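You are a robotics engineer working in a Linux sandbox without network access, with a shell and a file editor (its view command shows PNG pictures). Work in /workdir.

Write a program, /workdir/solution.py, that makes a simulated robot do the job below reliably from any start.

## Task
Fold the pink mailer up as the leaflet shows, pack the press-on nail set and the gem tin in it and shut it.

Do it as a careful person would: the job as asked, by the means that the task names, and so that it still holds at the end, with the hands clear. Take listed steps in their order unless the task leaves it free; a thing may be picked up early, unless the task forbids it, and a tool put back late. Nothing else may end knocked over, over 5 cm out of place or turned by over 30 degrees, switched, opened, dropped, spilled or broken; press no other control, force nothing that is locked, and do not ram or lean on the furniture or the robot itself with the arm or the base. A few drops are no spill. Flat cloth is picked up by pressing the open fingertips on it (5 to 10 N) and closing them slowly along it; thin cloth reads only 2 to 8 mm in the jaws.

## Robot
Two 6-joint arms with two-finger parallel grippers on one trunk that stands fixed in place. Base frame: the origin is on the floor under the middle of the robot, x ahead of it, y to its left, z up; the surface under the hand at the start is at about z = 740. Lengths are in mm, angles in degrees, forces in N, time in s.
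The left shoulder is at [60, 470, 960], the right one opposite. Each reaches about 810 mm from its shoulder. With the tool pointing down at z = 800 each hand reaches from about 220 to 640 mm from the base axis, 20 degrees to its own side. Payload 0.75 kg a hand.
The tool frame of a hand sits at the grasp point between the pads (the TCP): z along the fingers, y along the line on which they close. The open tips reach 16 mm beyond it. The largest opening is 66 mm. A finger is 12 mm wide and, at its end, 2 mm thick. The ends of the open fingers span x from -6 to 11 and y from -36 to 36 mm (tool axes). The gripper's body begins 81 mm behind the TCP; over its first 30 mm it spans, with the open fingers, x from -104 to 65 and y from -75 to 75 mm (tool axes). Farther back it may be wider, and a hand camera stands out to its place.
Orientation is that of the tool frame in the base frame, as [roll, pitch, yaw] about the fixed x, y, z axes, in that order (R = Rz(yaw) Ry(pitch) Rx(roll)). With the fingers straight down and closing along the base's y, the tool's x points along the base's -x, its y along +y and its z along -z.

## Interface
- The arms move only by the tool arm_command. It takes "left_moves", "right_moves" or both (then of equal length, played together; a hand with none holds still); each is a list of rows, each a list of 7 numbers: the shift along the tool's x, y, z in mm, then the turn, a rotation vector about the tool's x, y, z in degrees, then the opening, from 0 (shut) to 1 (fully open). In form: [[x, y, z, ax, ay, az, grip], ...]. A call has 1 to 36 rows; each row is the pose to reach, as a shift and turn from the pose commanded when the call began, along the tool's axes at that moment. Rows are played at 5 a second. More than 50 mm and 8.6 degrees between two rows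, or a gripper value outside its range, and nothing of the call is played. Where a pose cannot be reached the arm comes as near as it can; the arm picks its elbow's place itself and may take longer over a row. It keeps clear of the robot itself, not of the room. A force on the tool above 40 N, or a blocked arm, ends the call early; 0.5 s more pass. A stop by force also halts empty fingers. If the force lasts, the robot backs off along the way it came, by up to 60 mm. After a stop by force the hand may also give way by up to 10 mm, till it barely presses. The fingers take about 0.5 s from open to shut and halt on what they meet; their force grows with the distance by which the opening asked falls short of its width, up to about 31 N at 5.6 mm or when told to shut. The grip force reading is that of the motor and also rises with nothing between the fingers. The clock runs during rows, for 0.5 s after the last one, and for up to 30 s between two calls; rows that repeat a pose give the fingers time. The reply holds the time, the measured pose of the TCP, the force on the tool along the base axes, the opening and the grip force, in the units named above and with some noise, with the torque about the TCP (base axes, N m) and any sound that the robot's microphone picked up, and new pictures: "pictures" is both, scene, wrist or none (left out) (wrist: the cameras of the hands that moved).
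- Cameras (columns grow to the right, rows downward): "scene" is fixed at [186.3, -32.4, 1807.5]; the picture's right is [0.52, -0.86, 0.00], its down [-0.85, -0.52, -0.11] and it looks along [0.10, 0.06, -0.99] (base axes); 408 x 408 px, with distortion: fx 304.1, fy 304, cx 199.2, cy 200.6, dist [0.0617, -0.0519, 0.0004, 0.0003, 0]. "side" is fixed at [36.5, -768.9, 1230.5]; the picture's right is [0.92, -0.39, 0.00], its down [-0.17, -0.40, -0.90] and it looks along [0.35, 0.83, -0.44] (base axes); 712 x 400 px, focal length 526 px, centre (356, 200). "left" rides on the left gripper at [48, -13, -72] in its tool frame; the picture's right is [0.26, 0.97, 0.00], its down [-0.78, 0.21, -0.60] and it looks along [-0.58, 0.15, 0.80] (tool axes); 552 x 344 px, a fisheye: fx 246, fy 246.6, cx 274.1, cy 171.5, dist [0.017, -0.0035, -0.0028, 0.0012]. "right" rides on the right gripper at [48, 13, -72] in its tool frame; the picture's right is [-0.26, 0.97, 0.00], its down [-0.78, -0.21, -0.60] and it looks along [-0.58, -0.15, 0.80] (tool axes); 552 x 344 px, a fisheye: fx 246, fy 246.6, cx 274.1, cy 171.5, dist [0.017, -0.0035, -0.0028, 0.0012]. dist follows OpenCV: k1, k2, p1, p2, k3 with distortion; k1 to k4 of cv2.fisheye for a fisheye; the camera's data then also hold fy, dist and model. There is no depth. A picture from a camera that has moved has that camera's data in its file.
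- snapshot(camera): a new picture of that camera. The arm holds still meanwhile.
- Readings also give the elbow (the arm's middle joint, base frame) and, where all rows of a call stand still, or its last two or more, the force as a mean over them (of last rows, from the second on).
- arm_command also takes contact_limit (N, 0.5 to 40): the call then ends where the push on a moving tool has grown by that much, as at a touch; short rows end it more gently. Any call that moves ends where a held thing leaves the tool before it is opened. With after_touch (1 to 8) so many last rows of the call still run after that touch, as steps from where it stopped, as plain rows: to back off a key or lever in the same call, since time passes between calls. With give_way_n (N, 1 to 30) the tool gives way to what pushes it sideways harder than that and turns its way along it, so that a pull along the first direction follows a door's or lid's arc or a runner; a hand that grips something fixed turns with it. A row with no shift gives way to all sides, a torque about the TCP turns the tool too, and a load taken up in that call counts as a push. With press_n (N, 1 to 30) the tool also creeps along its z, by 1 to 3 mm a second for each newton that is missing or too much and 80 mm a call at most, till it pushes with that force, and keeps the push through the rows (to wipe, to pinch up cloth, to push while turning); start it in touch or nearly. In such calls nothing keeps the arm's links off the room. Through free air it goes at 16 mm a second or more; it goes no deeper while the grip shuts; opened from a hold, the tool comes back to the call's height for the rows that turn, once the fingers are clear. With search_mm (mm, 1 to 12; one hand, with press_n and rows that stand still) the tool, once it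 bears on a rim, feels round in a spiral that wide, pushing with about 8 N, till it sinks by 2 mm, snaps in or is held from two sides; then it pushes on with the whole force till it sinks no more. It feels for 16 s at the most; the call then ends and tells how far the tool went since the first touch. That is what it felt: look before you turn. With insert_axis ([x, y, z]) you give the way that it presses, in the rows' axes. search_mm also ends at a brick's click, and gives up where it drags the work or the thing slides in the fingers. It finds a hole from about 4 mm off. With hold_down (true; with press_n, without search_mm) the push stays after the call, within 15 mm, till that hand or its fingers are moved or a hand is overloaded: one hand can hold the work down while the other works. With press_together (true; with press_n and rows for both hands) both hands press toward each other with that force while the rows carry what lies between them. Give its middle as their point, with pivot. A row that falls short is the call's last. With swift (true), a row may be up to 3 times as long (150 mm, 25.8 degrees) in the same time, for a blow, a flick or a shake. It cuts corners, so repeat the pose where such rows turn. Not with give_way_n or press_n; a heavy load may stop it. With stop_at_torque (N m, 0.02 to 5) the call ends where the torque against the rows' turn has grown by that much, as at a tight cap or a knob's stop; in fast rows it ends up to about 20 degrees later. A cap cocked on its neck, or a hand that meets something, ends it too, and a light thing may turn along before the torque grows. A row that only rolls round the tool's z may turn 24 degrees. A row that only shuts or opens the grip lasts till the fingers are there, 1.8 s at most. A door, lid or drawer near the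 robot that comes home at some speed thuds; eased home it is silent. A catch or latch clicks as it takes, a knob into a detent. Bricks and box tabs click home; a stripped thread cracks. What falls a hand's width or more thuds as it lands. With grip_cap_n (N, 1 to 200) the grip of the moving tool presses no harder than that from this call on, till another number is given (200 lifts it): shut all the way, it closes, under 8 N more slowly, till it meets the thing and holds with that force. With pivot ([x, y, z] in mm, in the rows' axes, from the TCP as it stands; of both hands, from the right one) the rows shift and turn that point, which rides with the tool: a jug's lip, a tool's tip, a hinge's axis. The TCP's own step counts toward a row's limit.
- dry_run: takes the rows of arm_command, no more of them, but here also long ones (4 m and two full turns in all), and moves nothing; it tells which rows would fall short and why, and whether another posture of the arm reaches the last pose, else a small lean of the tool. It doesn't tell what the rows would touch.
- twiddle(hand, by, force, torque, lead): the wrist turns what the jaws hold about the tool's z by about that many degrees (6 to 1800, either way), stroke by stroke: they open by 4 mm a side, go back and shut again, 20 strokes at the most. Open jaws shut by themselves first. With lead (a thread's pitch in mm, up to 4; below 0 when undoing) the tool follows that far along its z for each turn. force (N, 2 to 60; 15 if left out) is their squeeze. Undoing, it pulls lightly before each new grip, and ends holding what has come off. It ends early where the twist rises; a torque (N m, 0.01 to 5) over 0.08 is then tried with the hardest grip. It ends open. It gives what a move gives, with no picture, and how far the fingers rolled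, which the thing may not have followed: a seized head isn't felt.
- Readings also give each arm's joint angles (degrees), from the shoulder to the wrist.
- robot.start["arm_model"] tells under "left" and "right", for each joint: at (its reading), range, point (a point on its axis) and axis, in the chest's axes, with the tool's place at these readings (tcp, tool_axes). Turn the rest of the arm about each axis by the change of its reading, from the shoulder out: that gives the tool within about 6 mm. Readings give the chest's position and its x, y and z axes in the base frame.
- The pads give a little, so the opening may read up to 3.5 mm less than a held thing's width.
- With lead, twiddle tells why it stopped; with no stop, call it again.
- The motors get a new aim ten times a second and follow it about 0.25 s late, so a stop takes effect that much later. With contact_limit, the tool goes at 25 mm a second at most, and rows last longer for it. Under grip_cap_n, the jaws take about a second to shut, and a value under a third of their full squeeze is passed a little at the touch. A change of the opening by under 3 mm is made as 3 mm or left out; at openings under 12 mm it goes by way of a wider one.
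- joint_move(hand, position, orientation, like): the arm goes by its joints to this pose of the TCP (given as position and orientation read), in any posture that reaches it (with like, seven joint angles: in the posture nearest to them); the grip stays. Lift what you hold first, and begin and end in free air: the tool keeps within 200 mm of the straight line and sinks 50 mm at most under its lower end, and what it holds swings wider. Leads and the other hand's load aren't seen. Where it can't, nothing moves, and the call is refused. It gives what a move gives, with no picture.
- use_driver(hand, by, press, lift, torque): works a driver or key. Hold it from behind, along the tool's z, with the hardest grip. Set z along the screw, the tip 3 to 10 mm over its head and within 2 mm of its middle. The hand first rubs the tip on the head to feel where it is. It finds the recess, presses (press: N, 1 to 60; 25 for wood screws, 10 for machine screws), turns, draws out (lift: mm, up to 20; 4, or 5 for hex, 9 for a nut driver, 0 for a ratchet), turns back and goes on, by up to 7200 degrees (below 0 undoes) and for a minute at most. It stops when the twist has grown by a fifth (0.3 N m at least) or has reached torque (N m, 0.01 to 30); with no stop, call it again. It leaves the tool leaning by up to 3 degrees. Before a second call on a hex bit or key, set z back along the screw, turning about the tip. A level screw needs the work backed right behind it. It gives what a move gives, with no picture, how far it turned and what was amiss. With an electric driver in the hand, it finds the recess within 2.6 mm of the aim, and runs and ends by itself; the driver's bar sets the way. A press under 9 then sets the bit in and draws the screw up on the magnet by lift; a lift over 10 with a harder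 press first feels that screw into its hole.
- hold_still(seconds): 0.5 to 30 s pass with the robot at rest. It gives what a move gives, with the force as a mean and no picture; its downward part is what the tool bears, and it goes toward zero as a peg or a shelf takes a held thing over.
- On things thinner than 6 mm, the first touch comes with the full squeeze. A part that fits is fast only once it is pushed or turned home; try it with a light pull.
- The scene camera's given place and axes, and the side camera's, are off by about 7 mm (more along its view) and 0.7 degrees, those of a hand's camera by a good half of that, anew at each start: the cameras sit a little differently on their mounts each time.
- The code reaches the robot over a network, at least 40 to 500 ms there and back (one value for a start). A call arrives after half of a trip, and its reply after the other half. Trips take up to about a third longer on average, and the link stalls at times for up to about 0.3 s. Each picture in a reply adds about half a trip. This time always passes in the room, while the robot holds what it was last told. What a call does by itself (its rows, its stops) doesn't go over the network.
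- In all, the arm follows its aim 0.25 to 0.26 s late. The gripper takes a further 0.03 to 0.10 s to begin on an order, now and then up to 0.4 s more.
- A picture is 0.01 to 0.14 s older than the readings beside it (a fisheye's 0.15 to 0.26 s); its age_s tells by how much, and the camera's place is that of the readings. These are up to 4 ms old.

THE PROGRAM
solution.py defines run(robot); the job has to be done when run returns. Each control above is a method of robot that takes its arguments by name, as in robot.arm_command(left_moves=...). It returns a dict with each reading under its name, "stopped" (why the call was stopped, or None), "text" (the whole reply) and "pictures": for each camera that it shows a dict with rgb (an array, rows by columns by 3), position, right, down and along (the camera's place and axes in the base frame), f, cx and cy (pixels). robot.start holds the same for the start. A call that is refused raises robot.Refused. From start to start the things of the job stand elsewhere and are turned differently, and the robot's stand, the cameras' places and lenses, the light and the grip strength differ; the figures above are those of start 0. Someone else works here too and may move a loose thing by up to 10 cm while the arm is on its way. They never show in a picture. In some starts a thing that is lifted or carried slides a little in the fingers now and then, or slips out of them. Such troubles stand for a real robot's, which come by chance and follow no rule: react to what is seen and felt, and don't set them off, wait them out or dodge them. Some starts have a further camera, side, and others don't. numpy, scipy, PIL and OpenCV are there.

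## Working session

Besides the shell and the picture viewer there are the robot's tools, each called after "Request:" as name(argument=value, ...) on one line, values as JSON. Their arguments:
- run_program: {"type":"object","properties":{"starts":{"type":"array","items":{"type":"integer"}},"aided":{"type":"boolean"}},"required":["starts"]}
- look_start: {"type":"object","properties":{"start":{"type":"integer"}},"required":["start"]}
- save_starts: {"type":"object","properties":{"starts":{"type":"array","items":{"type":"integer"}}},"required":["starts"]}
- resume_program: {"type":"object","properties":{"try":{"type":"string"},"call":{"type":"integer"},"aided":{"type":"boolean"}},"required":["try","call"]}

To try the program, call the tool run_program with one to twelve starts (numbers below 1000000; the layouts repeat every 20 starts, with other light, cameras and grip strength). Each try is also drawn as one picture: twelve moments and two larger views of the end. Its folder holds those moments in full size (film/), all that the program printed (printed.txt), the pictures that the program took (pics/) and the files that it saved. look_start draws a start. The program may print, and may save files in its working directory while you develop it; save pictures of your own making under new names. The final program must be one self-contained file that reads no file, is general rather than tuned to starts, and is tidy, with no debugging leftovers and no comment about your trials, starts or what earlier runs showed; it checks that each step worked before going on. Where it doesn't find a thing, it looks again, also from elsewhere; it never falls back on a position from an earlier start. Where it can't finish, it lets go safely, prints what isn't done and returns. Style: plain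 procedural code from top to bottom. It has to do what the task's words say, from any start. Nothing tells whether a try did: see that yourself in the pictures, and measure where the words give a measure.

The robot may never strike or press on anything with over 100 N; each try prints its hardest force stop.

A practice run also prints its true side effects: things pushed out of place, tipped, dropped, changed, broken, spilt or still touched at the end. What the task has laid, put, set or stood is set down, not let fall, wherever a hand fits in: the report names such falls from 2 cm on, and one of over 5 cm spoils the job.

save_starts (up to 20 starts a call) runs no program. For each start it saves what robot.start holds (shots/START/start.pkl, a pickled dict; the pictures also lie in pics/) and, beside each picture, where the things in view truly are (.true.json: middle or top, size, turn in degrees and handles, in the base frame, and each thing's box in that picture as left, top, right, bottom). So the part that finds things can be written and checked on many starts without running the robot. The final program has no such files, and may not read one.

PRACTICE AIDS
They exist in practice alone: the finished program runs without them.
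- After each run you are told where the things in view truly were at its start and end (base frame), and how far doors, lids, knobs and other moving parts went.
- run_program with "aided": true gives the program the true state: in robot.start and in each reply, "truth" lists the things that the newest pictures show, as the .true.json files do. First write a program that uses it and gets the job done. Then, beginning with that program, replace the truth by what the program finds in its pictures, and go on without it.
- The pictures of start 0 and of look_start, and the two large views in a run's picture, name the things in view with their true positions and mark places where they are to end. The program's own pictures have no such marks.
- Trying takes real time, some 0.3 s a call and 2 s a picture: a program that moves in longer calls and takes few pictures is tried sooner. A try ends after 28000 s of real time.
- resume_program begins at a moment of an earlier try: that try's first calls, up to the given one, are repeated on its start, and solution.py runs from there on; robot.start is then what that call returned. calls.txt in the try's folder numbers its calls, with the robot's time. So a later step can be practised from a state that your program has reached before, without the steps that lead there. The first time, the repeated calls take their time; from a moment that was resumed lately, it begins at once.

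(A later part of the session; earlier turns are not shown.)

View /tmp/extra.png

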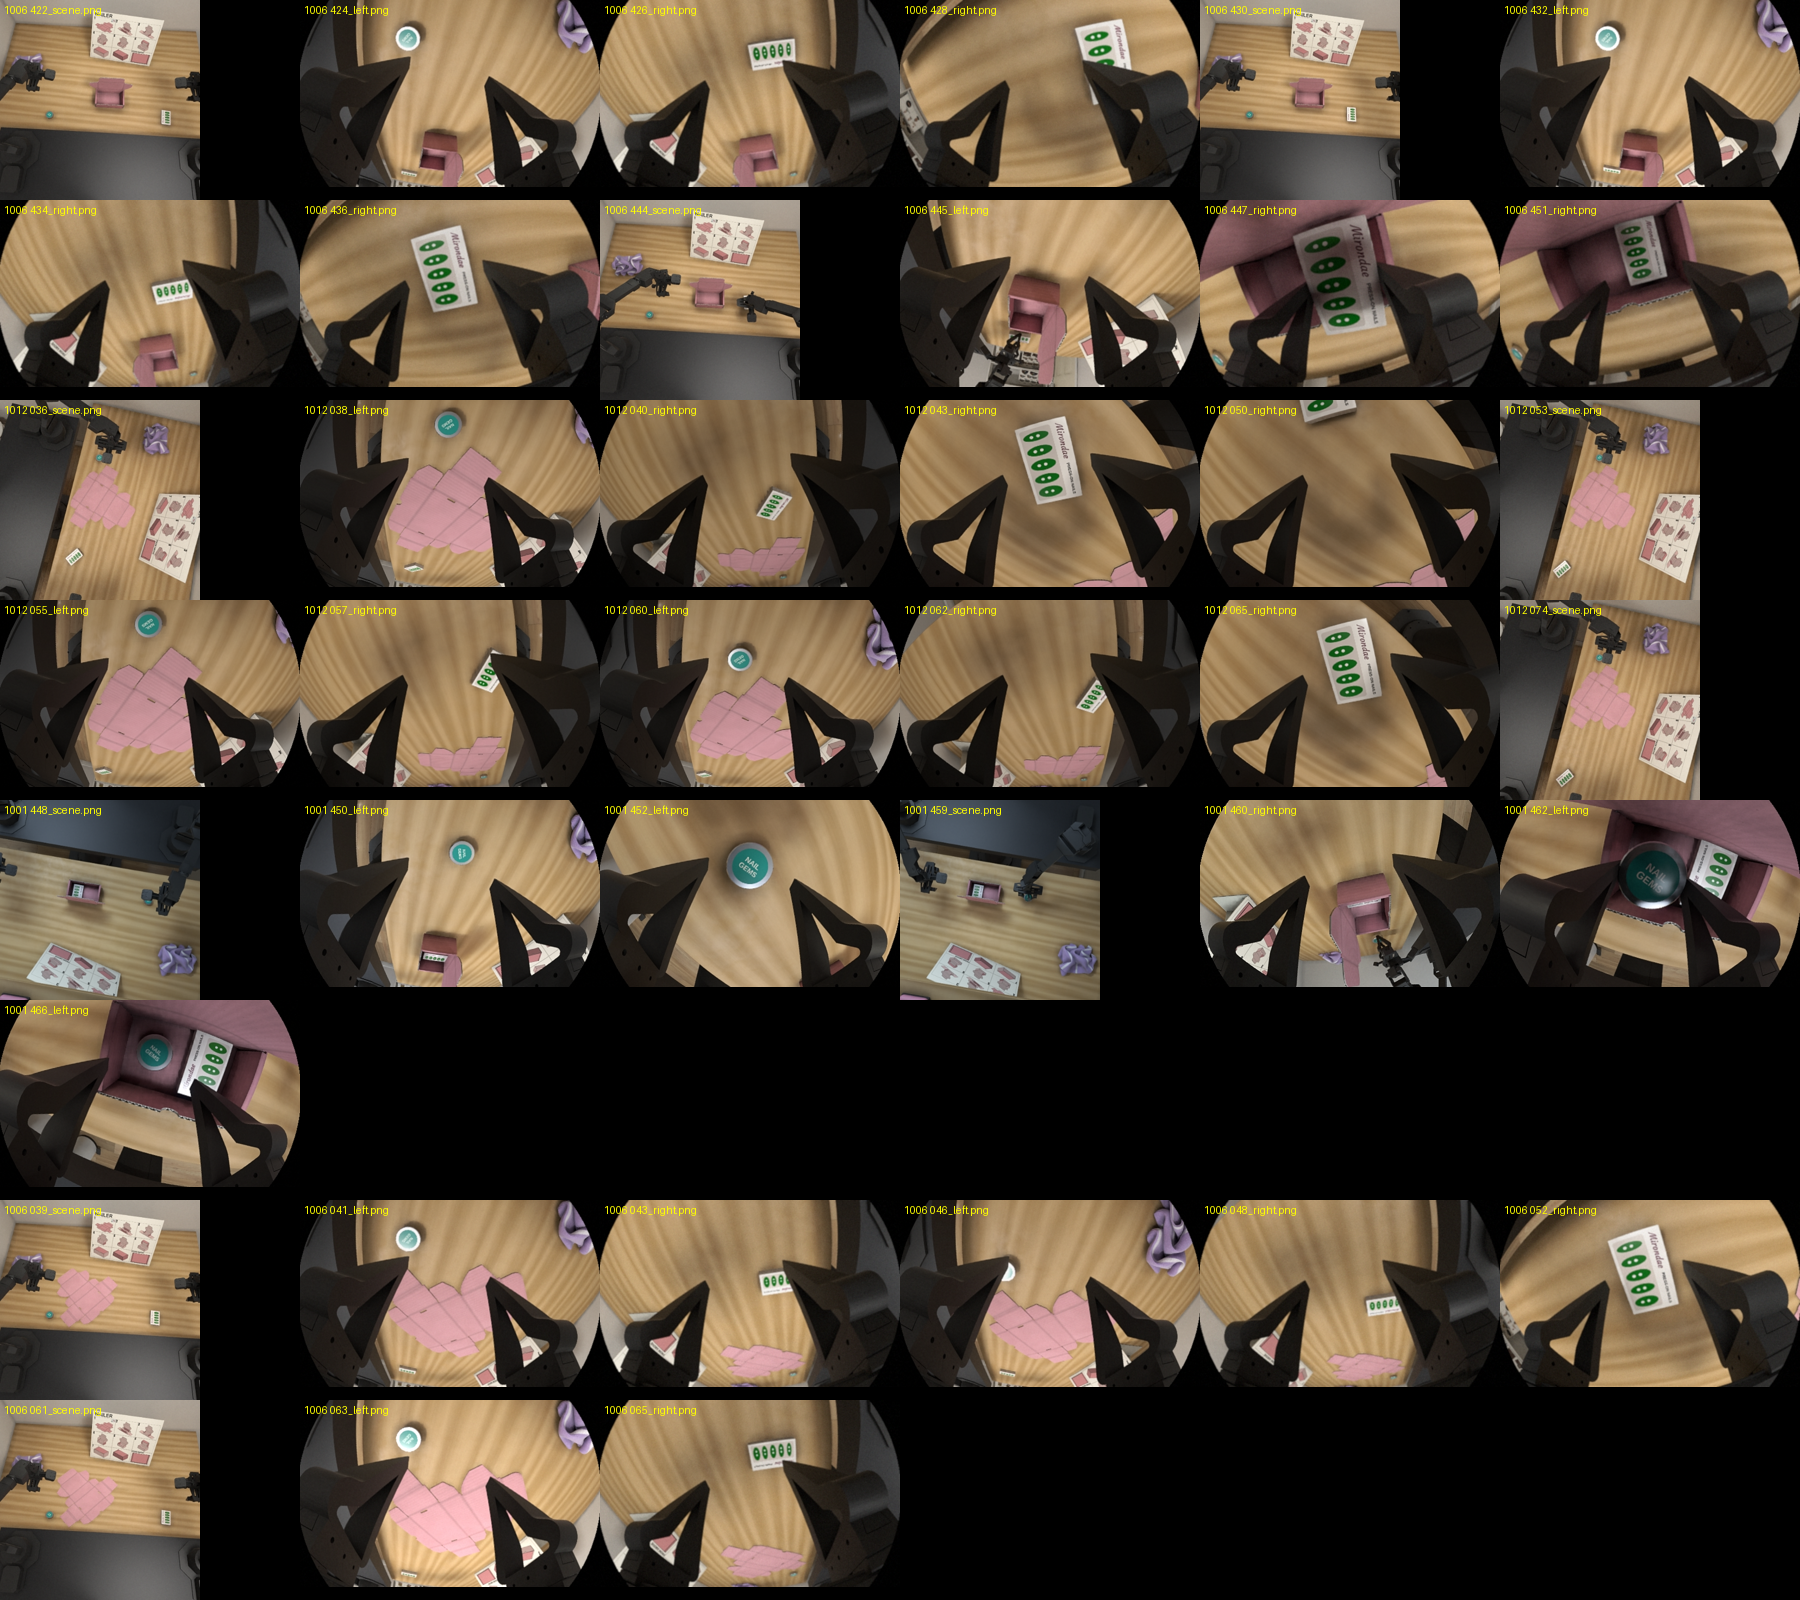

